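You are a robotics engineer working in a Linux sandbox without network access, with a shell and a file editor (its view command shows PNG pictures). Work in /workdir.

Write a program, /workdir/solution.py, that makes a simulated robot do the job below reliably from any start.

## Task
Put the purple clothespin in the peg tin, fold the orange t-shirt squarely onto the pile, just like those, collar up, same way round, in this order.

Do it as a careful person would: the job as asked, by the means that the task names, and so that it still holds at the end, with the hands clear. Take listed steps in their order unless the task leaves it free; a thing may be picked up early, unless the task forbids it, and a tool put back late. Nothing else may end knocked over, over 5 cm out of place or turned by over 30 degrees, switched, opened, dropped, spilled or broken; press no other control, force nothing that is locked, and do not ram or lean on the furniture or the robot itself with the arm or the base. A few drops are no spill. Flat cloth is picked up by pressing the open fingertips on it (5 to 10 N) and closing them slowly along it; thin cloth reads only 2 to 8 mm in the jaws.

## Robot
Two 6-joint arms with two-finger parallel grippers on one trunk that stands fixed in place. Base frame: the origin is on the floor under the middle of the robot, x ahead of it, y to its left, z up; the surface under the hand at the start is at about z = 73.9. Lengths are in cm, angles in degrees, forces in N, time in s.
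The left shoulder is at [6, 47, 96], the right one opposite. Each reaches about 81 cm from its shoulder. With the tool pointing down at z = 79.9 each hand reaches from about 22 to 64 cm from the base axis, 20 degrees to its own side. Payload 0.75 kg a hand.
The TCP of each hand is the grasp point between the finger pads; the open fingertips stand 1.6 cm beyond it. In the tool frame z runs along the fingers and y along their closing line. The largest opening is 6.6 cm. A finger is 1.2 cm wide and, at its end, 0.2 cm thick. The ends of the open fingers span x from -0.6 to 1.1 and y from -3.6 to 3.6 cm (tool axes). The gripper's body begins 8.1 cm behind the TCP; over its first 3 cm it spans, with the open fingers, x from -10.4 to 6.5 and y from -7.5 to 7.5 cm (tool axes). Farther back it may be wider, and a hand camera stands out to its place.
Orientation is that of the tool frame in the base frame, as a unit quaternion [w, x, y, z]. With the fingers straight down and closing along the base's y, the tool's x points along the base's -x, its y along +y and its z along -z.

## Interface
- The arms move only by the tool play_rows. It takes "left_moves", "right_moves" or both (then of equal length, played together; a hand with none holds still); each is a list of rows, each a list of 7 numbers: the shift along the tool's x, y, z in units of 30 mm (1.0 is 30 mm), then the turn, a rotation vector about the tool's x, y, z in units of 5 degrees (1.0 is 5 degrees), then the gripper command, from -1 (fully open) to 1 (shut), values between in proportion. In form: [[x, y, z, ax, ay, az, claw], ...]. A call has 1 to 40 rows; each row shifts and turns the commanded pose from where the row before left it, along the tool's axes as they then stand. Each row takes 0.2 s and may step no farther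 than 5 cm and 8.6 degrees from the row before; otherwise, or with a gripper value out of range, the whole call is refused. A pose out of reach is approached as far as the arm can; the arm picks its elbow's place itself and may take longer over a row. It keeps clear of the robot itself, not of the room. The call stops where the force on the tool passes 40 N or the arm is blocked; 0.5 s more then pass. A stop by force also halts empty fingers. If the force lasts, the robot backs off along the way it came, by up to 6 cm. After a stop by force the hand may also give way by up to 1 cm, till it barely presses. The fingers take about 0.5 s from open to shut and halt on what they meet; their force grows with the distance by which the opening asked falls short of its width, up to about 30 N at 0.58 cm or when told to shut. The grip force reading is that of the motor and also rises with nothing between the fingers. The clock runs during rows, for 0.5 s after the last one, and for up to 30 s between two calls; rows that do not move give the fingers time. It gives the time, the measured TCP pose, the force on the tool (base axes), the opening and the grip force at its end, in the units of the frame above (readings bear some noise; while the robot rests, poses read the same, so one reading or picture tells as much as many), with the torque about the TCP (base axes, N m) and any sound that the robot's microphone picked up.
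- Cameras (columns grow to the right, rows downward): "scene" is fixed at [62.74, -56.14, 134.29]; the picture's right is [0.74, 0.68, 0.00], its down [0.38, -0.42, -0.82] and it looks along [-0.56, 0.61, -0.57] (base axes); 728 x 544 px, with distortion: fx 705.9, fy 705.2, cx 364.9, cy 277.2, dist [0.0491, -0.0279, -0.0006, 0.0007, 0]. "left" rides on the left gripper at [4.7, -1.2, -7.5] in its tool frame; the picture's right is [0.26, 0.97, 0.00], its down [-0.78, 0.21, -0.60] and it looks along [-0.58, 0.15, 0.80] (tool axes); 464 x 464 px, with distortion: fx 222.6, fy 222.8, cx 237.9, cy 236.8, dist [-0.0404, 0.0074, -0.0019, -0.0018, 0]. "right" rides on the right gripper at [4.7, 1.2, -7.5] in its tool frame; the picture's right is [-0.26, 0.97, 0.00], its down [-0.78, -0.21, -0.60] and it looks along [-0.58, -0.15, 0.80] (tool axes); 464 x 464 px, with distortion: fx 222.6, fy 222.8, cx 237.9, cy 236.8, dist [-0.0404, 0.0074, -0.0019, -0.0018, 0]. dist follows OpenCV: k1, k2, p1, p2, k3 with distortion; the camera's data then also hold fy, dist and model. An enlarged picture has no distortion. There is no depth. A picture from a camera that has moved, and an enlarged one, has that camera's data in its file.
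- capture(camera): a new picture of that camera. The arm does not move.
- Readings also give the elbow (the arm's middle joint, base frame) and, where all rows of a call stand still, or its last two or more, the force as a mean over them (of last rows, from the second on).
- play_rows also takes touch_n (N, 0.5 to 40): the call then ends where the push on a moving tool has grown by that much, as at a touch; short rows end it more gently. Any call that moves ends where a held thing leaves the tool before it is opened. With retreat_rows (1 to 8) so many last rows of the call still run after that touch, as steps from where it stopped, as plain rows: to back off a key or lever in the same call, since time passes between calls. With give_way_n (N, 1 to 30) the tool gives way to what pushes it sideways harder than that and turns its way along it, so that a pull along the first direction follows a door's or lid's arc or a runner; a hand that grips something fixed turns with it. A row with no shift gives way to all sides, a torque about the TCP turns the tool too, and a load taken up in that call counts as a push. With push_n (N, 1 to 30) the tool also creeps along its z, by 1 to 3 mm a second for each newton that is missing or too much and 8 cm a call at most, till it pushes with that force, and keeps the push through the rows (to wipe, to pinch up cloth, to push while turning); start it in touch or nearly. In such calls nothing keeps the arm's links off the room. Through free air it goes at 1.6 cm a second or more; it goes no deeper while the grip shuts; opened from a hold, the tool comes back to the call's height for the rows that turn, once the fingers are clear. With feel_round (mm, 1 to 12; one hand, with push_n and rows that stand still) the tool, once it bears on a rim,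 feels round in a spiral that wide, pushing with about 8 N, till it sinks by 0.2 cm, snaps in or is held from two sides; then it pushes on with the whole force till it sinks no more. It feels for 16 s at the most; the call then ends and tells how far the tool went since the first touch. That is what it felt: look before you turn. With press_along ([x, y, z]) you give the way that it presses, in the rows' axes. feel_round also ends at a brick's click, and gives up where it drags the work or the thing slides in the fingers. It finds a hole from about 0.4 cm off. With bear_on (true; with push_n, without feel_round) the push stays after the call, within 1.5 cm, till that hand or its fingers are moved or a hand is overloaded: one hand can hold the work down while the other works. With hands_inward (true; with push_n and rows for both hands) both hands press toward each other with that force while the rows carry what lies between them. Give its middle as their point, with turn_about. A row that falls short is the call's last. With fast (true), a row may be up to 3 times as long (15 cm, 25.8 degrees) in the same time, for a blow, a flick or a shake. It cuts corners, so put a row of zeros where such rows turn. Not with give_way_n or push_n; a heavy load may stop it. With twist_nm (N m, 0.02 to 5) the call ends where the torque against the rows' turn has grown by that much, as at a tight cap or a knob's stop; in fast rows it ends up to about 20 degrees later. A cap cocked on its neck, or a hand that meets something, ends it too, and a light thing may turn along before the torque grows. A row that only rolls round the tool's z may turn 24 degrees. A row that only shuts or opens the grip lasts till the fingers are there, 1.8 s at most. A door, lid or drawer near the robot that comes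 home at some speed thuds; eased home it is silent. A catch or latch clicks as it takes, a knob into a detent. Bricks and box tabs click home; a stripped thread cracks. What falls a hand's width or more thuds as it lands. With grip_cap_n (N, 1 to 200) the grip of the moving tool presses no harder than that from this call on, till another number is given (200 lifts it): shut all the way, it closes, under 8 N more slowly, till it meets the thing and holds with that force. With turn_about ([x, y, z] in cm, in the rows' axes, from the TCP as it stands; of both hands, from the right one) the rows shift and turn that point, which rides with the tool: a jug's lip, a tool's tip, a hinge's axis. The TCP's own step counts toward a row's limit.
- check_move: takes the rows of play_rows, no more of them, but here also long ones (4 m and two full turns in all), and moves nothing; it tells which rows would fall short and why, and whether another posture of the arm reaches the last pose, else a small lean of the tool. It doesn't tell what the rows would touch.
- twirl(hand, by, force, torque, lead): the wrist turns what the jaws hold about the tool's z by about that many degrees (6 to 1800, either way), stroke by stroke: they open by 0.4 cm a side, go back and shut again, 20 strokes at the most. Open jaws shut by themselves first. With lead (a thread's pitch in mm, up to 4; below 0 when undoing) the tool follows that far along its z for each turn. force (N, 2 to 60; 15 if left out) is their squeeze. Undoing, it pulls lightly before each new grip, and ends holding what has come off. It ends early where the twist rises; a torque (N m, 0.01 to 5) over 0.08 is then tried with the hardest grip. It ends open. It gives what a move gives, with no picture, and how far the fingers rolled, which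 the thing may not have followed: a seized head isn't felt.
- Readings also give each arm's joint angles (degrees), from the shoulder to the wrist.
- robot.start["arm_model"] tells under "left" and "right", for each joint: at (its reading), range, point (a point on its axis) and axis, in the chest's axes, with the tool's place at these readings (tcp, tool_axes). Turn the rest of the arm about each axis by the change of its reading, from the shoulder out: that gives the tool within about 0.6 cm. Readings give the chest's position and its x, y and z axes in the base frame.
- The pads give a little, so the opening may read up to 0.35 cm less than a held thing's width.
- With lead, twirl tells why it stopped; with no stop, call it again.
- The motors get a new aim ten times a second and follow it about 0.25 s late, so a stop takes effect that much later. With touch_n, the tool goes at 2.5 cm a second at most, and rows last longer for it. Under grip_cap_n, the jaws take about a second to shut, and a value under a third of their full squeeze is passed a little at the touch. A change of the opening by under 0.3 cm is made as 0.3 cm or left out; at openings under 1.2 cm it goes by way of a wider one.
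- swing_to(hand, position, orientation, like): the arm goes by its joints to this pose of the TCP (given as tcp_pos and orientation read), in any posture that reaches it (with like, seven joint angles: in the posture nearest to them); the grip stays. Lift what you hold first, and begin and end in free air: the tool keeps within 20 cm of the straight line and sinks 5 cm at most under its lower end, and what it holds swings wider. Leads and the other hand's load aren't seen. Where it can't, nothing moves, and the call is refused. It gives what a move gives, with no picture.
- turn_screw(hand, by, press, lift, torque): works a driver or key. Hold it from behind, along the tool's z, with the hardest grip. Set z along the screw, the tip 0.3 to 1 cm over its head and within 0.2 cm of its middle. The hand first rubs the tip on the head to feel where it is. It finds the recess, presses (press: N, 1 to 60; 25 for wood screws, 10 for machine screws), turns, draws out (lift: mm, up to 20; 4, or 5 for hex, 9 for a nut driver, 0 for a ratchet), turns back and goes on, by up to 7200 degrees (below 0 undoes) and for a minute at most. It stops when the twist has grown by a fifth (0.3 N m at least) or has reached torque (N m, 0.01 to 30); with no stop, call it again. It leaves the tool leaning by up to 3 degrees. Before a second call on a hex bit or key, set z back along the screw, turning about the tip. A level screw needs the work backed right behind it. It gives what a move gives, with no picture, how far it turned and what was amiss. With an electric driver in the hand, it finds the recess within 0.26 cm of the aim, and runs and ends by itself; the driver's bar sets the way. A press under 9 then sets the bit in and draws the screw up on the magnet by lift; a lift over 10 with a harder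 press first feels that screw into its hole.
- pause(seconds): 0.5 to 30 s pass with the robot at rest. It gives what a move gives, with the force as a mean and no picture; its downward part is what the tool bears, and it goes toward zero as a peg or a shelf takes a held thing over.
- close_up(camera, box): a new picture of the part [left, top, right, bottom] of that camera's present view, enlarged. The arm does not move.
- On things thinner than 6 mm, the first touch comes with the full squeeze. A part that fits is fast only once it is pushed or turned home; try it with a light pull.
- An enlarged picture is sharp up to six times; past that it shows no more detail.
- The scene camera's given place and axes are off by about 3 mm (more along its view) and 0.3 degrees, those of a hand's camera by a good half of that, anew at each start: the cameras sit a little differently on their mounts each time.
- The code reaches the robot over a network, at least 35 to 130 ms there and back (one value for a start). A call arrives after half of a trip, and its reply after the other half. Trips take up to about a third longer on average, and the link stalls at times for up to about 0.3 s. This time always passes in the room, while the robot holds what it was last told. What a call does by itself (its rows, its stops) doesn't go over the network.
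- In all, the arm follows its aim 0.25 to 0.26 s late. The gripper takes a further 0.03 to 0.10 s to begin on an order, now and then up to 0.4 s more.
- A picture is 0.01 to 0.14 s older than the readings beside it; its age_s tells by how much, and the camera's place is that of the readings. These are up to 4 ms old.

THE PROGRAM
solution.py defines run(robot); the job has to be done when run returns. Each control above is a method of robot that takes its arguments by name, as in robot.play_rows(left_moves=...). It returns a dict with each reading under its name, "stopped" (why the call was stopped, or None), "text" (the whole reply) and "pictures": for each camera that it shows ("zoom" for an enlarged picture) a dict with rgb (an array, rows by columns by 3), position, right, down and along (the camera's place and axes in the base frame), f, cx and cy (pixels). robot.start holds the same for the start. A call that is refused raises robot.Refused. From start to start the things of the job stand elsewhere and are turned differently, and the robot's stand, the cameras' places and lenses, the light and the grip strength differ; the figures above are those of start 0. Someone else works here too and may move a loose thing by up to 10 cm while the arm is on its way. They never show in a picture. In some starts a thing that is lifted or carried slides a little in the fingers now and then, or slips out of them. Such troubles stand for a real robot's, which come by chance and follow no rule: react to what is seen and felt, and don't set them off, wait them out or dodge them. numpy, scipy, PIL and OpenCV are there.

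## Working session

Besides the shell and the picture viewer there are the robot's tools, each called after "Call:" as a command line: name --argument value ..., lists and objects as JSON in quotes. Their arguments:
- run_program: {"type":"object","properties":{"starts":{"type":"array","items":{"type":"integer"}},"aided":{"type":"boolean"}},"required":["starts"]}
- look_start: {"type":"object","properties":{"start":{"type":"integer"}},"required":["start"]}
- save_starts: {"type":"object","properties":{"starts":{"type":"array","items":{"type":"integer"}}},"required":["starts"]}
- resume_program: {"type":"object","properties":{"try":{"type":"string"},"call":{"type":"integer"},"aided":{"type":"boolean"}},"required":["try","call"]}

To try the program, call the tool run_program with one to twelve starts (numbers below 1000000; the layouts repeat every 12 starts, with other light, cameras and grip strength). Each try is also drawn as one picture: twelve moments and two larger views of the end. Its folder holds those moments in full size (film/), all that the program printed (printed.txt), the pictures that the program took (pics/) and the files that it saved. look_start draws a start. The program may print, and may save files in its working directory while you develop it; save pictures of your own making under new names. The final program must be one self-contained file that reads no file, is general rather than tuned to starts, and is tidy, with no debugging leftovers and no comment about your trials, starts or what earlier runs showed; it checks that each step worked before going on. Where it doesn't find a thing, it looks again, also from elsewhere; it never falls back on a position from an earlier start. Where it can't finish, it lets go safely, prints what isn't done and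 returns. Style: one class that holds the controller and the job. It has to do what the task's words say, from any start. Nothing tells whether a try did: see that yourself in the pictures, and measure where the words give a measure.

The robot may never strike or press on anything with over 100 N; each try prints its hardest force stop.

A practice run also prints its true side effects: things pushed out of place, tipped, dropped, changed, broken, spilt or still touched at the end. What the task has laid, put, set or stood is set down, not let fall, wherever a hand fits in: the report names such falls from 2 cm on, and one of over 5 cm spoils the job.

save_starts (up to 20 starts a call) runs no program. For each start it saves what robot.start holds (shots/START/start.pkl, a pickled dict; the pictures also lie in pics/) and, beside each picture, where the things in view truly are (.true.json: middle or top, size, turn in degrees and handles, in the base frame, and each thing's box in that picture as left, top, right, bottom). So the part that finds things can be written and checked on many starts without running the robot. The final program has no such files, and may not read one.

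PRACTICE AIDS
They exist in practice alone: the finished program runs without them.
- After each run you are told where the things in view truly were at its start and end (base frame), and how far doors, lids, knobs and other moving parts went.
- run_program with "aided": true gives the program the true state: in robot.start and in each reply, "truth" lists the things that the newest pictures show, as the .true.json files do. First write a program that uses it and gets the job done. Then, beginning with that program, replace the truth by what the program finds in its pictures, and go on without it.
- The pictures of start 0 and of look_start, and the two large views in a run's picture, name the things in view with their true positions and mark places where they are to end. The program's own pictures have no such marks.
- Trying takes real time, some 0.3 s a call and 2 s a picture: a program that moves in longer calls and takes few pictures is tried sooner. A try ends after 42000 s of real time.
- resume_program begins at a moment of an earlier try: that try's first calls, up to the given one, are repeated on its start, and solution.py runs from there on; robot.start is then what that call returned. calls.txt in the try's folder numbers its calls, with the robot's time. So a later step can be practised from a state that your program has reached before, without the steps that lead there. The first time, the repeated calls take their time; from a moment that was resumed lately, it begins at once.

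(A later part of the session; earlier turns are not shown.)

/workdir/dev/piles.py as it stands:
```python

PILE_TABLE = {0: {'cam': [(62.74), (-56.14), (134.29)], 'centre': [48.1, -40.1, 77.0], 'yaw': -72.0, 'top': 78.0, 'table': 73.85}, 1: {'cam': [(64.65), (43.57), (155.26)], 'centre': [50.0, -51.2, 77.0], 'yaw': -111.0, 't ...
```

```bash
cd /workdir; grep -h RES runs/014_*/log.txt | sort | cut -c5-; grep -h stopped runs/014_*/log.txt | cut -c1-100
```

```text
m=0 dt=1.1 Fz=[2.6, 1.8] 2.59/0 2.52/1 | 0.24/13 0.29/31 | again 0.24/13 0.29/31
m=0 dt=1.1 Fz=[6.5, 8.6] 2.56/1 2.59/2 | 0.18/30 0.0/23
m=0 dt=1.5 Fz=[5.4, 2.7] 1.19/1 1.19/2 | 0.29/3 0.18/30 | again 0.29/3 0.18/30
m=0 dt=1.8 Fz=[7.2, 5.5] 1.76/2 1.92/0 | 0.22/21 0.24/10 | again 0.2/33 0.2/33
m=0 dt=2.4 Fz=[16.1, 14.4] 0.22/33 0.2/33 | 0.22/33 0.2/33
m=0 dt=2.5 Fz=[5.8, 5.3] 1.68/1 1.93/0 | 0.23/31 0.26/12 | again 0.23/31 0.26/13
m=1 dt=1.0 Fz=[2.8, 3.4] 2.56/0 0.22/30 | 0.22/30 0.22/30
m=1 dt=1.0 Fz=[3.2, 3.9] 1.33/0 0.18/30 | 0.14/30 0.18/30
m=1 dt=1.1 Fz=[2.1, 4.6] 2.08/0 0.2/33 | 0.2/34 0.18/33
m=1 dt=1.2 Fz=[0.8, 5.0] 2.04/0 0.22/33 | 0.0/24 0.22/33
m=1 dt=1.3 Fz=[18.6, 7.9] 0.24/31 0.21/31 | 0.23/31 0.2/31
m=1 dt=1.4 Fz=[24.7, 18.4] 0.23/31 0.23/31 | 0.23/31 0.23/32
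m=2 dt=1.1 Fz=[9.0, 5.2] 0.23/31 0.2/31 | 0.23/31 0.2/31
m=2 dt=1.2 Fz=[3.8, 4.6] 0.22/30 0.0/22 | 0.22/30 0.0/23
m=2 dt=1.2 Fz=[5.7, 6.3] 0.36/30 0.22/30 | 0.36/30 0.18/30
m=2 dt=1.2 Fz=[6.3, 6.0] 0.23/31 0.23/31 | 0.23/31 0.23/31
m=2 dt=1.3 Fz=[4.8, 7.1] 0.22/33 0.22/33 | 0.22/33 0.22/33
m=2 dt=1.3 Fz=[6.1, 9.3] 0.14/33 0.18/33 | 0.14/33 0.18/32
m=3 dt=2.2 Fz=[9.0, 6.8] 0.36/25 0.22/30 | 0.36/26 0.22/30
m=3 dt=2.3 Fz=[8.5, 5.3] 0.2/32 0.24/33 | 0.2/31 0.24/33
m=3 dt=2.3 Fz=[8.6, 7.6] 0.18/33 0.2/33 | 0.18/33 0.2/33
m=3 dt=2.4 Fz=[7.6, 6.2] 0.23/32 0.23/24 | 0.23/30 0.23/24
m=3 dt=2.6 Fz=[5.4, 8.1] 0.23/27 0.36/31 | 0.23/27 0.36/31
m=3 dt=2.6 Fz=[9.5, 8.7] 0.22/30 0.0/24 | 0.18/30 0.0/24
m=4 dt=1.2 Fz=[3.6, 4.9] 0.73/2 0.85/3 | 0.29/31 0.18/31
m=4 dt=1.2 Fz=[4.2, 6.0] 0.76/3 0.43/2 | 0.18/30 0.18/30
m=4 dt=1.4 Fz=[2.8, 4.3] 1.64/1 0.4/5 | 0.0/0 0.2/34 | again 0.0/0 0.2/33
m=4 dt=1.4 Fz=[4.2, 3.4] 0.32/2 0.22/9 | 0.22/30 0.18/30
m=4 dt=1.4 Fz=[6.0, 5.1] 1.64/2 0.64/1 | 0.18/32 0.22/33
m=4 dt=2.2 Fz=[16.4, 15.3] 0.23/31 0.24/32 | 0.23/31 0.23/31
19 close t=20.4 w=77 stopped in row 2 (left hand): the force on the tool passed its limit at 50 N (t
30 close t=30.2 w=121 stopped in row 2 (left hand): the force on the tool passed its limit at 42 N (
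41 close t=39.8 w=157 stopped in row 2 (left hand): the force on the tool passed its limit at 46 N (
75 close t=72.3 w=324 stopped in row 2 (left hand): the force on the tool passed its limit at 50 N (
86 close t=82.7 w=358 stopped in row 4 (left hand): the force on the tool passed its limit at 55 N (
98 close t=93.6 w=407 stopped in row 2 (left hand): the force on the tool passed its limit at 47 N (
30 close t=31.4 w=145 stopped in row 2 (left hand): the force on the tool passed its limit at 48 N (
41 close t=42.7 w=193 stopped in row 3 (left hand): the held thing left the tool; the commanded pose
53 close t=54.5 w=249 stopped in row 2 (left hand): the force on the tool passed its limit at 53 N (
86 close t=88.6 w=388 stopped in row 2 (left hand): the force on the tool passed its limit at 48 N (
109 close t=112.7 w=489 stopped in row 2 (left hand): the force on the tool passed its limit at 50 N
8 close t=9.1 w=27 stopped in row 2 (left hand): the force on the tool passed its limit at 51 N (the
18 close t=19.3 w=100 stopped in row 3 (left hand): the held thing left the tool; the commanded pose
74 close t=78.9 w=453 stopped in row 2 (left hand): the force on the tool passed its limit at 43 N (
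```

```bash
cd /workdir; ls; ls dev; cat dev/mk.sh; cat dev/base.py; cat dev/vis.py
```

```text
dev
pics
runs
shots
solution.py
start0
base.py
cal.py
e1.py
e2.py
e3.py
f1.py
f2.py
fake.py
mk.sh
mont.py
piles.py
pnp.py
pv.py
show.sh
t1.py
top.py
u.py
vis.py
x1.py
x2.py
x3.py
x4.py
x5.py
cd /workdir; cat dev/base.py dev/vis.py dev/f2.py dev/piles.py dev/t1.py dev/$1.py > solution.py; python3 -c "import solution"
import time, pickle
import numpy as np
import cv2
np.set_printoptions(suppress=True)
import builtins
_LOG=[]
def print(*a): _LOG.append(' '.join(str(x) for x in a))
from scipy.spatial.transform import Rotation as Rot

HANDS = ("left", "right")
SHOULDER = {"left": np.array([6., 47., 96.]), "right": np.array([6., -47., 96.])}
DOWN = Rot.from_matrix(np.diag([-1., 1., -1.]))
UP = np.array([0., 0., 1.])
TIP = 1.6

def heading(deg):
    return np.array([np.cos(np.radians(deg)), np.sin(np.radians(deg)), 0.])

def leaned(R, lean, toward):
    return Rot.from_rotvec(np.radians(lean) * heading(toward - 90)) * R

def tool(yaw=0., lean=0., toward=0.):
    return leaned(Rot.from_euler("z", yaw, degrees=True) * DOWN, lean, toward)

def margin(h, tip, R):
    w = np.asarray(tip) - (20 + TIP) * R.apply(UP) - SHOULDER[h]
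    r, z = np.hypot(w[0], w[1]), w[2]
    low = np.radians(10.)
    if np.arctan2(z, r) > low:
        return 60.4 - np.hypot(r, z)
    return 29.9 - np.hypot(max(r - 30.6 * np.cos(low), 0), z - 30.6 * np.sin(low))

def azimuth(h, p):
    d = np.asarray(p) - SHOULDER[h]
    return np.degrees(np.arctan2(d[1], d[0]))

def reach(h, tip, R, toward=None, spare=1.2):
    toward = azimuth(h, tip) if toward is None else toward
    best = (-99, R)
    for lean in np.arange(0, 60, .5):
        S = leaned(R, lean, toward); m = margin(h, tip, S)
        if m >= spare: return S
        if m > best[0]: best = (m, S)
    print("  !! reach", h, np.round(tip, 1), best[0])
    return best[1]

class Ctl:
    def __init__(self, robot):
        self.robot = robot
        self.last = robot.start
        self.truth = {}
        self.log = []
        self.n = 0
        self.t0 = time.time()
        if "left_tcp_pos" not in self.last:
            self.last = robot.pause(seconds=.5); self.n += 1
        self.cmd = {h: self.pose(h) for h in HANDS}
        self.gap = {h: (self.last[h+"_finger_gap"] if self.last[h+"_grasp_force"] < 5 else 0.) for h in HANDS}
        self.keep(robot.start); self.keep(self.last)
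    def keep(self, r):
        for x in r.get("truth", []):
            if "centre" in x and not (x["name"].startswith("folded") and x["foot_top_z"][1]-x["foot_top_z"][0] > 2.25): self.truth[x["name"]] = x
    def pose(self, h):
        q = self.last[h + "_orientation"]; R = Rot.from_quat(q[1:] + q[:1])
        return np.array(self.last[h + "_tcp_pos"], float) + TIP * R.apply(UP), R
    def note(self, r, tag, hands=HANDS):
        self.n += 1
        self.keep(r)
        if "left_tcp_pos" in r: self.last = r
        self.log.append((tag, r, {h: (self.cmd[h][0].copy(), self.cmd[h][1].as_matrix()) for h in HANDS}))
        s = f"{self.n} {tag} t={r.get('time_s')} w={time.time()-self.t0:.0f} {r.get('stopped') or ''}"
        for h in hands:
            p, R = self.pose(h)
            s += f"\n    {h[0]} p={p.round(2)} d={(p-self.cmd[h][0]).round(2)} dr={np.degrees((R*self.cmd[h][1].inv()).as_rotvec()).round(1)} lean={np.degrees(np.arccos(min(1,-R.apply(UP)[2]))):.0f} F={self.last[h+'_force']} gap={self.last[h+'_finger_gap']} g={self.last[h+'_grasp_force']}"
        extra = [x for x in r["text"].split("chest axes")[-1].split("\n")[1:] if not x.startswith("stop")]
        print(s, *extra)
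        return r
    def rows(self, h, path):
        p, R = self.cmd[h]; p = p - TIP * R.apply(UP); out = []
        for q, S, g in path:
            q = q - TIP * S.apply(UP)
            out.append([*(R.inv().apply(q - p) / 3), *(np.degrees((R.inv() * S).as_rotvec()) / 5), np.clip(1 - g / 3.3, -1, 1)])
            p, R = q, S
        return [[float(v) for v in r] for r in out]
    def play(self, paths, tag="play", **kw):
        n = len(next(iter(paths.values())))
        for i in range(0, n, 40):
            args = {h + "_moves": self.rows(h, P[i:i+40]) for h, P in paths.items()}
            r = self.robot.play_rows(**args, **kw)
            for h, P in paths.items():
                e = P[i:i+40][-1]; self.cmd[h] = (np.array(e[0]), e[1]); self.gap[h] = e[2]
            self.note(r, tag, list(paths))
            for h in paths:
                p, R = self.cmd[h]; d = self.pose(h)[0] - p
                if "push_n" in kw:
                    a = R.apply(kw.get("press_along", UP)); self.cmd[h] = (p + a * (d @ a), R)
                elif r["stopped"] or h + " hand out of reach" in r["text"] and np.linalg.norm(d) > 2: self.cmd[h] = self.pose(h)
            if r["stopped"]: break
        return r
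    def through(self, ways, step=4., turn=8., hold=0, tag="go", **kw):
        """ways: hand -> list of (tip, R or None, gap or None)"""
        cur = {h: (*self.cmd[h], self.gap[h]) for h in ways}
        P = {h: [] for h in ways}
        for k in range(len(next(iter(ways.values())))):
            nxt = {}
            for h in ways:
                w = list(ways[h][k]) + [None] * 2
                nxt[h] = tuple(cur[h][i] if w[i] is None else w[i] for i in range(3))
            n = int(np.ceil(max([1e-3] + [np.linalg.norm(np.array(nxt[h][0]) - cur[h][0]) / step for h in ways] + [np.degrees((nxt[h][1] * cur[h][1].inv()).magnitude()) / turn for h in ways])))
            for h in ways:
                p0, R0, _ = cur[h]; p0 = np.array(p0, float); w = (nxt[h][1] * R0.inv()).as_rotvec()
                P[h] += [(p0 + (np.array(nxt[h][0]) - p0) * t, Rot.from_rotvec(w * t) * R0, nxt[h][2]) for t in np.arange(1, n + 1) / n]
            cur = nxt
        return self.play({h: v + v[-1:] * hold for h, v in P.items()}, tag, **kw)
    def go(self, T, **kw):
        return self.through({h: [t] for h, t in T.items()}, **kw)
    def snap(self, *cams):
        for c in cams:
            r = self.robot.capture(camera=c)
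            self.note(r, "snap " + c, [])
        return r["pictures"][c]
    def zoom(self, box):
        r = self.robot.close_up(camera="scene", box=box)
        self.note(r, "zoom", [])
    def pinch(self, hands, push=6):
        g0 = max(self.gap[h] for h in hands)
        gaps = [g0] * 2 + list(np.arange(g0 - .9, 1., -.9)) + [0, 0]
        return self.play({h: [(*self.cmd[h], g) for g in gaps] for h in hands}, "pinch", push_n=push)
    def shirt(self):
        s = self.truth["orange t-shirt"]; C = np.array(s["own_corners"])
        print("   shirt", s["own_corners"], s["neck"], s["top_z"], "Q", s["corners"])
        return C, np.array(s["neck"])
    def dump(self):
        pickle.dump(self.log, open("log.pkl", "wb")); open("log.txt","w").write("\n".join(_LOG)+"\n")

def project(p, X):
    X = np.asarray(X, float)
    c = (X - p["position"]) @ np.array([p["right"], p["down"], p["along"]]).T
    z = np.maximum(c[..., 2], 1e-3); x, y = c[..., 0] / z, c[..., 1] / z
    k1, k2, p1, p2, k3 = p.get("dist", np.zeros(5)); r = np.minimum(x * x + y * y, 3)
    s = 1 + k1 * r + k2 * r * r + k3 * r ** 3
    u = x * s + 2 * p1 * x * y + p2 * (r + 2 * x * x); v = y * s + p1 * (r + 2 * y * y) + 2 * p2 * x * y
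    o = np.stack([p["f"] * u + p["cx"], p.get("fy", p["f"]) * v + p["cy"]], -1)
    o[r >= 3] = -1e4
    return o

def sample(p, X):
    uv = project(p, X).astype(np.float32)
    return cv2.remap(p["rgb"], uv[..., 0], uv[..., 1], cv2.INTER_LINEAR)

def edge_near(p, at, out, span=(-2, 2)):
    """offset along out of the cloth's edge"""
    t = np.cross(UP, out)
    a, b = np.meshgrid(np.arange(span[0], span[1], .1), np.arange(-4, 4, .05), indexing="ij")
    im = sample(p, at + a[..., None] * t + b[..., None] * out).astype(float)
    sat = (im[..., 0] - im[..., 2]) / (im[..., 0] + 10)
    cloth = (sat > .42) & (im[..., 0] > 70); table = (sat < .36) & (im.max(-1) > 90)
    found = []
    for i in range(len(a)):
        k = np.nonzero(cloth[i, :-8] & table[i, 4:-4] & table[i, 8:])[0]
        if len(k): found.append(b[i, k[-1]] + .05)
    return np.median(found) if len(found) > 4 else None
```

```bash
cd /workdir; cat dev/f2.py; cat dev/t1.py; cat dev/piles.py
```

```text
SIDE = {"left": 1, "right": -1}
HALF_OUTLINE = [(0, 16.65), (26.5, 16.65), (24.9, 20.3), (34.4, 25.5), (40.8, 14), (43.8, 6.6), (45, 5.3), (43.5, 0)]
OUTLINE = np.array(HALF_OUTLINE + [(u, -v) for u, v in HALF_OUTLINE[-2::-1]])
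def strip(w):
    H = [(0, w), (42.6, w), (43.8, 6.6), (45, 5.3), (43.5, 0)]
    return np.array(H + [(u, -v) for u, v in H[-2::-1]])
def frame(o, yaw):
    return lambda u, v, w=0.: np.asarray(o, float) + u * heading(yaw) + v * heading(yaw + 90) + w * UP
def ang(d): return np.degrees(np.arctan2(d[1], d[0]))
FLAT = np.array([1., 1., 0.])
DBG = []

def redness(im):
    im = np.log(im.astype(np.float32) + 6)
    return im[..., 0] - .7 * im[..., 1] - .3 * im[..., 2]

def locate(p, poly, at, window=3.2, search=3.5, res=.1):
    n = int((window + search) / res); k = int(window / res)
    a, b = np.meshgrid(*[np.arange(-n, n + 1) * res] * 2, indexing="ij")
    im = sample(p, at + np.dstack([a, b, 0 * a]))
    f = cv2.GaussianBlur(redness(im), (0, 0), 1); v = im.max(-1)
    lit = v >= .5 * np.percentile(v, 90)
    lo, hi = np.percentile(f[lit], [8, 92])
    cloth = (f > lo + max(.17, .45 * (hi - lo))) & (v > 45)
    label = np.where(cloth, 1, np.where(cv2.erode((lit | cloth).astype(np.uint8), np.ones((5, 5))), -1, 0)).astype(np.float32)
    disc = np.hypot(a, b)[n - k:n + k + 1, n - k:n + k + 1] <= window
    best = (-9e9,)
    for turn in (0, -5, 5, -10, 10):
        P = Rot.from_euler("z", turn, degrees=True).apply(poly - at)[:, 1::-1] / res + k
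        T = cv2.fillPoly(np.zeros(disc.shape, np.uint8), [np.round(P * 16).astype(np.int32)], 1, shift=4)
        T = ((T * 2. - 1) * disc).astype(np.float32)
        seen = cv2.matchTemplate(abs(label), abs(T), cv2.TM_CCORR)
        S = (cv2.matchTemplate(label, T, cv2.TM_CCORR) - .85 * seen) / disc.sum()
        S -= .003 * (a * a + b * b)[k:-k, k:-k] + .001 * abs(turn)
        i, j = np.unravel_index(S.argmax(), S.shape)
        if S[i, j] > best[0]: best = (S[i, j], np.array([i - n + k, j - n + k, 0]) * res, turn, P + [j, i])
    d = im.copy(); cv2.polylines(d, [np.round(best[3]).astype(np.int32)], True, (0, 255, 255)); cv2.circle(d, (n, n), 2, (0, 0, 255)); DBG.append(d[::-1, ::-1])
    print("   locate", round(float(best[0]), 3), best[1].round(1), best[2])
    return best[1]

def settle(c, T, tol=.35, tries=2):
    for _ in range(tries):
        E = {h: T[h] - c.pose(h)[0] for h in T}
        E = {h: e for h, e in E.items() if np.linalg.norm(e) > tol}
        if not E: break
        c.go({h: (c.cmd[h][0] + .9 * e, reach(h, c.cmd[h][0] + .9 * e, c.cmd[h][1], spare=.3)) for h, e in E.items()}, tag="settle", step=1.5)

def along(c, hands):
    return [float(x) for x in np.mean([c.cmd[h][1].inv().apply(-UP) for h in hands], 0)]

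def press(c, hands, push):
    for k in range(4):
        c.play({h: [(*c.cmd[h], c.gap[h])] * (6 if k == 0 else 3) for h in hands}, "press", push_n=push, press_along=along(c, hands))
        if all(c.last[h + "_force"][2] > push * .65 for h in hands): break

def grip_pose(h, p, yaw, out, lean=0., tilt=6.):
    """fingers closing across yaw, leaning only about their closing line"""
    way = yaw if np.cos(np.radians(azimuth(h, p) - yaw)) > 0 else yaw + 180
    R = leaned(leaned(tool(yaw), lean, yaw), tilt, out + 180)
    if np.cos(np.radians(azimuth(h, p) - way)) > .55: return reach(h, p, R, toward=way, spare=.8)
    return reach(h, p, R, spare=.6)

def take(c, G, poly, gap=3.2, outside=.7, push=6):
    """G: hand -> (landmark, edge point, outward heading, R); gives each hand's offset"""
    off = {h: np.zeros(3) for h in G}; todo = list(G)
    def tip(h, w):
        _, E, out, R = G[h]; n = heading(out); y = R.apply([0, 1, 0]); y = y * np.sign(y @ n)
        return E + off[h] + n * outside - y * gap / 2 + UP * w
    def way(h, w, g): return tip(h, w), reach(h, tip(h, w), G[h][3], spare=.3), g
    for attempt in range(3):
        c.through({h: [way(h, 6, 6.), way(h, 2.5, 6.)] for h in todo}, hold=1, tag="hover")
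        for h in todo: off[h] += locate(c.snap(h), poly + off[h], G[h][0] + off[h])
        bad = todo
        for k in range(3):
            c.go({h: way(h, 1.3, gap) for h in bad}); settle(c, {h: tip(h, 1.3) for h in bad})
            press(c, bad, push); miss = {}
            for h in bad:
                off[h][2] += c.pose(h)[0][2] - tip(h, 0)[2]
                off[h] += locate(c.snap(h), poly + off[h], G[h][0] + off[h], search=1.5)
                e = c.pose(h)[0] - tip(h, 0); miss[h] = np.round([e @ heading(G[h][2]), e @ heading(G[h][2] + 90)], 2)
            print("MISS", miss, {h: off[h].round(1) for h in bad})
            bad = [h for h in bad if abs(miss[h][0]) > .5 or abs(miss[h][1]) > .8]
            if not bad: break
        c.play({h: [(*c.cmd[h], g) for g in list(np.arange(gap - .65, 1.2, -.65)) + [0, 0]] for h in todo}, "close", push_n=push, press_along=along(c, todo))
        T = {h: c.pose(h)[0] + UP * 1.2 for h in todo}
        c.go({h: (T[h] + UP * 1.2,) for h in todo}, step=1, tag="lift")
        c.snap(*todo)
        print("RES", [(h, c.last[h + "_finger_gap"], c.last[h + "_grasp_force"]) for h in todo])
        todo = [h for h in todo if c.last[h + "_finger_gap"] < .08]
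        if not todo: break
    return off

def park(c):
    c.through({h: [(c.cmd[h][0] + UP * 7, reach(h, c.cmd[h][0] + UP * 7, c.cmd[h][1], spare=.3)), ([36, 28 * s, 94], tool())] for h, s in SIDE.items()}, step=4.5, tag="park")
    c.snap("scene"); return c.shirt()

def slide(c, h, p, d):
    R = reach(h, max((p, p + d), key=lambda q: np.linalg.norm(q - SHOULDER[h])), tool(), spare=2)
    c.through({h: [(p + UP * 6, R, 1.5), (p + UP * 1.5,)]}, tag="hover"); press(c, [h], 3)
    d = d * (1 + .8 / np.linalg.norm(d))
    c.go({h: (c.cmd[h][0] * UP + c.pose(h)[0] * FLAT + d,)}, step=1., tag="slide", push_n=3, press_along=along(c, [h]))
    return park(c)

def release(c, D, gap=1.3):
    def at(h, d):
        p = c.cmd[h][0] + d
        return p, reach(h, p, c.cmd[h][1], spare=.3)
    c.through({h: [(None, None, gap)] * 2 + [at(h, d), at(h, d * 1.15 + UP * 4)] for h, d in D.items()}, step=1.3, tag="release")

def side(c, s, o, yaw, o2, yaw2, half=9.5):
    A, B = ("left", "right") if s > 0 else ("right", "left")
    F, G = frame(o, yaw), frame(o2, yaw2)
    back = lambda p: -np.clip((26.5 - p[0]) * 5, 0, 30)
    pa, pb = F(34.0, 25.3 * s), F(1.6, 16.65 * s)
    off = take(c, {A: (F(34.4, 25.5 * s), pa, yaw + 90 * s, grip_pose(A, pa, yaw, yaw + 90 * s, 15)),
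                   B: (F(0, 16.65 * s), pb, yaw + 90 * s, grip_pose(B, F(1.6, 15.7 * s), yaw, yaw + 90 * s, back(pb)))}, np.array([F(*q) for q in OUTLINE]))
    pts = {A: (34., 23.5), B: (1.6, 14.9)}
    def at(Fr, y, h, a, k=1.):
        u, v = pts[h]; L = v - half - .3
        p = Fr(u, s * (v - L + L * np.cos(np.radians(a))), k * L * np.sin(np.radians(a)) + 1. + .4 * (h == A)) + off[h]
        return p, reach(h, p, leaned(tool(y), 15 if h == A else back(p), y))
    c.through({h: [at(frame(np.array(o) * (1 - t) + np.array(o2) * t, yaw + (yaw2 - yaw) * t), yaw + (yaw2 - yaw) * t, h, 30) for t in np.linspace(0, 1, 6)] for h in pts}, step=2.5, tag="drag")
    settle(c, {h: at(G, yaw2, h, 30)[0] for h in pts}, tries=1)
    c.snap("scene"); c.shirt()
    c.through({h: [at(G, yaw2, h, a, .8) for a in range(60, 181, 15)] for h in pts}, step=2.5, tag="fold", hold=1)
    settle(c, {h: at(G, yaw2, h, 180)[0] for h in pts})
    c.snap(A, B)
    release(c, {h: -s * 3.2 * heading(yaw2 + 90) for h in pts})
    return park(c)

def half(c, o, yaw):
    F = frame(o, yaw); W = 9.5; z = o[2]
    off = take(c, {h: (F(42.6, s * W), F(42.6, s * W), yaw + 55 * s, grip_pose(h, F(42, s * (W - .8)), yaw - 35 * s, yaw + 55 * s)) for h, s in SIDE.items()}, np.array([F(*q) for q in strip(W)]), gap=3.6)
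    def at(h, u, w, t):
        s = SIDE[h]; p = F(u, s * (W - 1.5), w) + off[h]
        y = yaw + s * 35 * (2 * t - 1)
        return p, reach(h, p, leaned(tool(y), 25, yaw - s * (35 + 65 * t)), spare=.8)
    c.through({h: [at(h, *q) for q in [(41.5, 5, 0), (40, 12, 0), (35, 17, .1), (28, 19, .3)]] for h in HANDS}, step=2.5, tag="up")
    c.snap("scene"); c.shirt()
    c.through({h: [at(h, *q) for q in [(20, 15, .7), (13, 7.5, 1)]] for h in HANDS}, step=2.5, tag="over")
    c.snap("scene"); C, N = c.shirt()
    u0 = (C[:2].mean(0) - o) @ heading(yaw); print("hem moved", u0)
    poly = np.array([F(u + u0, v) for u, v in strip(W)])
    fix = {h: locate(c.snap(h), poly + off[h], F(u0, s * W) + off[h]) for h, s in SIDE.items()}
    lat = np.mean([f @ heading(yaw + 90) for f in fix.values()])
    for h in HANDS: off[h] += (fix[h] @ heading(yaw)) * heading(yaw) + lat * heading(yaw + 90)
    c.through({h: [at(h, u0 + 4, 5, 1), at(h, u0 + 2.5, 2, 1)] for h in HANDS}, step=2, tag="lay")
    settle(c, {h: at(h, u0 + 2.5, 2, 1)[0] for h in HANDS})
    c.snap(*HANDS)
    release(c, {h: 3. * heading(yaw + 125 * s) for h, s in SIDE.items()}, 1.6)
    return park(c)

def pose_of(c, z, s=0):
    C, N = c.shirt()
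    if s == 0: o = (C[0] + C[1]) / 2; yaw = ang(N - o)
    elif s == 2:
        Q = np.array(c.truth["orange t-shirt"]["corners"]); o = Q[np.argsort(Q[:, 0])][:2].mean(0); yaw = ang(N - o); o = N - 43.5 * heading(yaw)
    else:
        K = C[0] if s > 0 else C[1]
        yaw = ang(N - K) - s * ang([43.5, 16.65]); o = K + s * 16.65 * heading(yaw + 90)
    o[2] = z; print("POSE", o.round(1), round(yaw, 1))
    return o, yaw

def folds(c):
    p = c.robot.start["pictures"]["scene"]
    C, N = c.shirt(); z = C[0, 2] - .15
    o, yaw = pose_of(c, z)
    c.go({"left": ([40, 22, 92], tool()), "right": ([40, -22, 92], tool())})
    s = 1 if o[1] < -3 else -1
    d = np.array([np.clip(o[0], 24, 26), -s * max(9, -s * o[1]), z]) - o
    if np.linalg.norm(d) > 1.5:
        slide(c, "left" if s < 0 else "right", frame(o, yaw)(23.3, 0) + 13 * d / np.linalg.norm(d), d)
        o, yaw = pose_of(c, z)
    side(c, s, o, yaw, [25, 8.5 * s, z], 0)
    o, yaw = pose_of(c, z, s)
    side(c, -s, o, yaw, [24.5, -7 * s, z], 0)
    o, yaw = pose_of(c, z, 2); zoom_on(c, frame(o, yaw)(22, 0), 50)
    d = np.array([21.5, 0, z]) - o
    slide(c, "left" if o[1] > 0 else "right", frame(o, yaw)(22.5, 0), d)
    o, yaw = pose_of(c, z, 2)
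    half(c, o, yaw); zoom_on(c, frame(o, yaw)(16, 0), 34)

PILES = PILE_TABLE
def zoom_on(c, P, size=34):
    p = c.robot.start["pictures"].get("scene") or c.snap("scene")
    uv = project(p, np.array([P]))[0]; r = size / 2 * p["f"] / np.linalg.norm(np.array(P) - p["position"])
    H, W = p["rgb"].shape[:2]
    u, v = np.clip(uv[0], r, W - r), np.clip(uv[1], r, H - r)
    c.zoom([int(u - r), int(v - r), int(u + r), int(v + r)])

def transfer(c, lean=15, gap=6.0):
    h = "right"
    p = c.snap("scene"); c.robot.start["pictures"]["scene"] = p
    k = min(PILES, key=lambda k: np.linalg.norm(np.array(PILES[k]["cam"]) - p["position"]))
    pile = PILES[k]; z = pile["table"]
    C, N = c.shirt()
    Q = np.array(c.truth["orange t-shirt"]["corners"]); Q = Q[np.argsort(Q[:, 0])]
    o = Q[:2].mean(0); o[2] = z; yaw = ang(Q[2:].mean(0) - o); F = frame(o, yaw)
    zoom_on(c, F(11, 0))
    R = reach(h, F(2, 0), leaned(tool(yaw + 90), lean, yaw))
    take(c, {h: (F(0, 0), heading(yaw + 180), R)}, gap=gap, outside=1.)
    zoom_on(c, F(8, 0))
    c.through({h: [(F(u, 0, w), reach(h, F(u, 0, w), tool(yaw + 90))) for u, w in [(3, 8), (5, 16), (7, 28)]]}, step=2.5, tag="up", hold=2)
    zoom_on(c, F(7, 0, 17)); c.snap(h); c.shirt()
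    th = pile["yaw"] + 90; G = frame([*pile["centre"][:2], pile["top"]], th)
    def at(u, w, l): return G(u, 0, w), reach(h, G(u, 0, w), leaned(tool(th - 90), l, th), toward=th)
    c.through({h: [(F(7, -10, 28), tool(0)), at(2, 24, 0), at(13, 21, 20)]}, step=2.5, turn=7, tag="carry", hold=2)
    zoom_on(c, G(10, 0, 10)); c.snap(h); c.shirt()
    c.through({h: [at(12, 17, 20), at(5, 11, 30), at(-2, 6, 40), at(-8, 2, 45)]}, step=2, tag="lay", hold=1)
    zoom_on(c, G(0, 0, 0)); c.snap(h); c.shirt()
    R = c.cmd[h][1]; y = R.apply([0, 1, 0]); y *= np.sign(y[2]); p = c.cmd[h][0] + y * 1.2
    c.through({h: [(p, None, 3.5), (p - heading(th) * 5,), (p - heading(th) * 6 + UP * 8,)]}, step=1.5, tag="release")
    c.go({h: (G(-14, 0, 22), leaned(tool(th), 0, th), 6.6)})
    zoom_on(c, G(0, 0, 0)); c.snap(h); c.shirt(); print(pile)

def prep(c):
    p = c.snap("scene"); c.robot.start["pictures"]["scene"] = p
    k = min(PILES, key=lambda k: np.linalg.norm(np.array(PILES[k]["cam"]) - p["position"]))
    pile = PILES[k]; z = pile["table"]
    C, N = c.shirt()
    Q = np.array(c.truth["orange t-shirt"]["corners"]); Q = Q[np.argsort(Q[:, 0])]
    o = Q[:2].mean(0); o[2] = z; yaw = ang(N - o)
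    return pile, o, yaw

def tow_path(p0, a0, p1, a1, ell=9., run=18., k=.4, ds=2.):
    """hand places and headings; the trailing part runs along a smooth curve"""
    A = p0 - ell * heading(a0); E = p1 - ell * heading(a1); B = E - run * heading(a1)
    d = np.linalg.norm((B - A)[:2]) * k; t = np.linspace(0, 1, 200)[:, None]
    P = (1 - t) ** 3 * A + 3 * t * (1 - t) ** 2 * (A + d * heading(a0)) + 3 * t * t * (1 - t) * (B - d * heading(a1)) + t ** 3 * B
    P = np.r_[P, B + (E - B) * t[1:]]; P[:, 2] = 0
    T = np.gradient(P, axis=0); T /= np.linalg.norm(T, axis=1)[:, None]
    H = P + ell * T; a = np.degrees(np.unwrap(np.arctan2(T[:, 1], T[:, 0]))); a += 360 * np.round((a0 - a[0]) / 360)
    s = np.r_[0, np.cumsum(np.linalg.norm(np.diff(H, axis=0), axis=1))]
    i = np.searchsorted(s, np.linspace(0, s[-1] - 1e-6, int(s[-1] / ds) + 1))
    return H[i], a[i], s[-1] - s[i]

def observe(c, P):
    d = azimuth("left", P); tip = SHOULDER["left"] + 60 * heading(d); tip[2] = 104
    c.go({"left": (tip, reach("left", tip, tool(d)), 6.6)}, hold=2)
    p = c.snap("left"); u, v = project(p, np.array([P]))[0]; k = 20 * p["f"] / np.linalg.norm(P - p["position"]); u, v = np.clip([u, v], k, 463 - k)
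    r = c.robot.close_up(camera="left", box=[int(u - k), int(v - k), int(u + k), int(v + k)]); c.note(r, "zoom", []); c.shirt()

def rel(c, pile):
    th = pile["yaw"] + 90; M = np.array([heading(th), heading(th + 90), UP]).T; s = c.truth["orange t-shirt"]; o = np.array([*pile["centre"][:2], pile["top"]])
    print("REL Q", ((np.array(s["corners"]) - o) @ M).round(1).tolist(), "neck", ((np.array(s["neck"]) - o) @ M).round(1), "top", round(s["top_z"] - pile["top"], 1))

PILE_TABLE = {0: {'cam': [(62.74), (-56.14), (134.29)], 'centre': [48.1, -40.1, 77.0], 'yaw': -72.0, 'top': 78.0, 'table': 73.85}, 1: {'cam': [(64.65), (43.57), (155.26)], 'centre': [50.0, -51.2, 77.0], 'yaw': -111.0, 'top': 78.0, 'table': 73.85}, 2: {'cam': [(77.84), (29.43), (154.75)], 'centre': [55.9, -51.4, 78.1], 'yaw': -122.0, 'top': 79.1, 'table': 74.95}, 5: {'cam': [(73.31), (-23.91), (156.87)], 'centre': [56.6, -28.0, 77.0], 'yaw': -86.0, 'top': 78.0, 'table': 73.95}, 6: {'cam': [(45.41), (51.66), (163.62)], 'centre': [53.0, -40.2, 76.4], 'yaw': -66.0, 'top': 77.4, 'table': 73.35}, 7: {'cam': [(-16.94), (-65.61), (190.66)], 'centre': [48.7, -42.5, 76.2], 'yaw': -93.0, 'top': 77.2, 'table': 73.05}, 8: {'cam': [(55.96), (-64.22), (139.27)], 'centre': [55.1, -36.7, 76.7], 'yaw': -98.0, 'top': 77.8, 'table': 73.65}, 9: {'cam': [(70.28), (-53.81), (144.66)], 'centre': [54.0, -44.1, 77.2], 'yaw': -100.0, 'top': 78.2, 'table': 74.05}, 10: {'cam': [(34.38), (59.99), (140.91)], 'centre': [57.8, -42.6, 77.0], 'yaw': -80.0, 'top': 78.0, 'table': 73.85}, 11: {'cam': [(26.06), (-72.72), (154.28)], 'centre': [54.3, -55.1, 77.1], 'yaw': -87.0, 'top': 78.1, 'table': 74.05}}
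```

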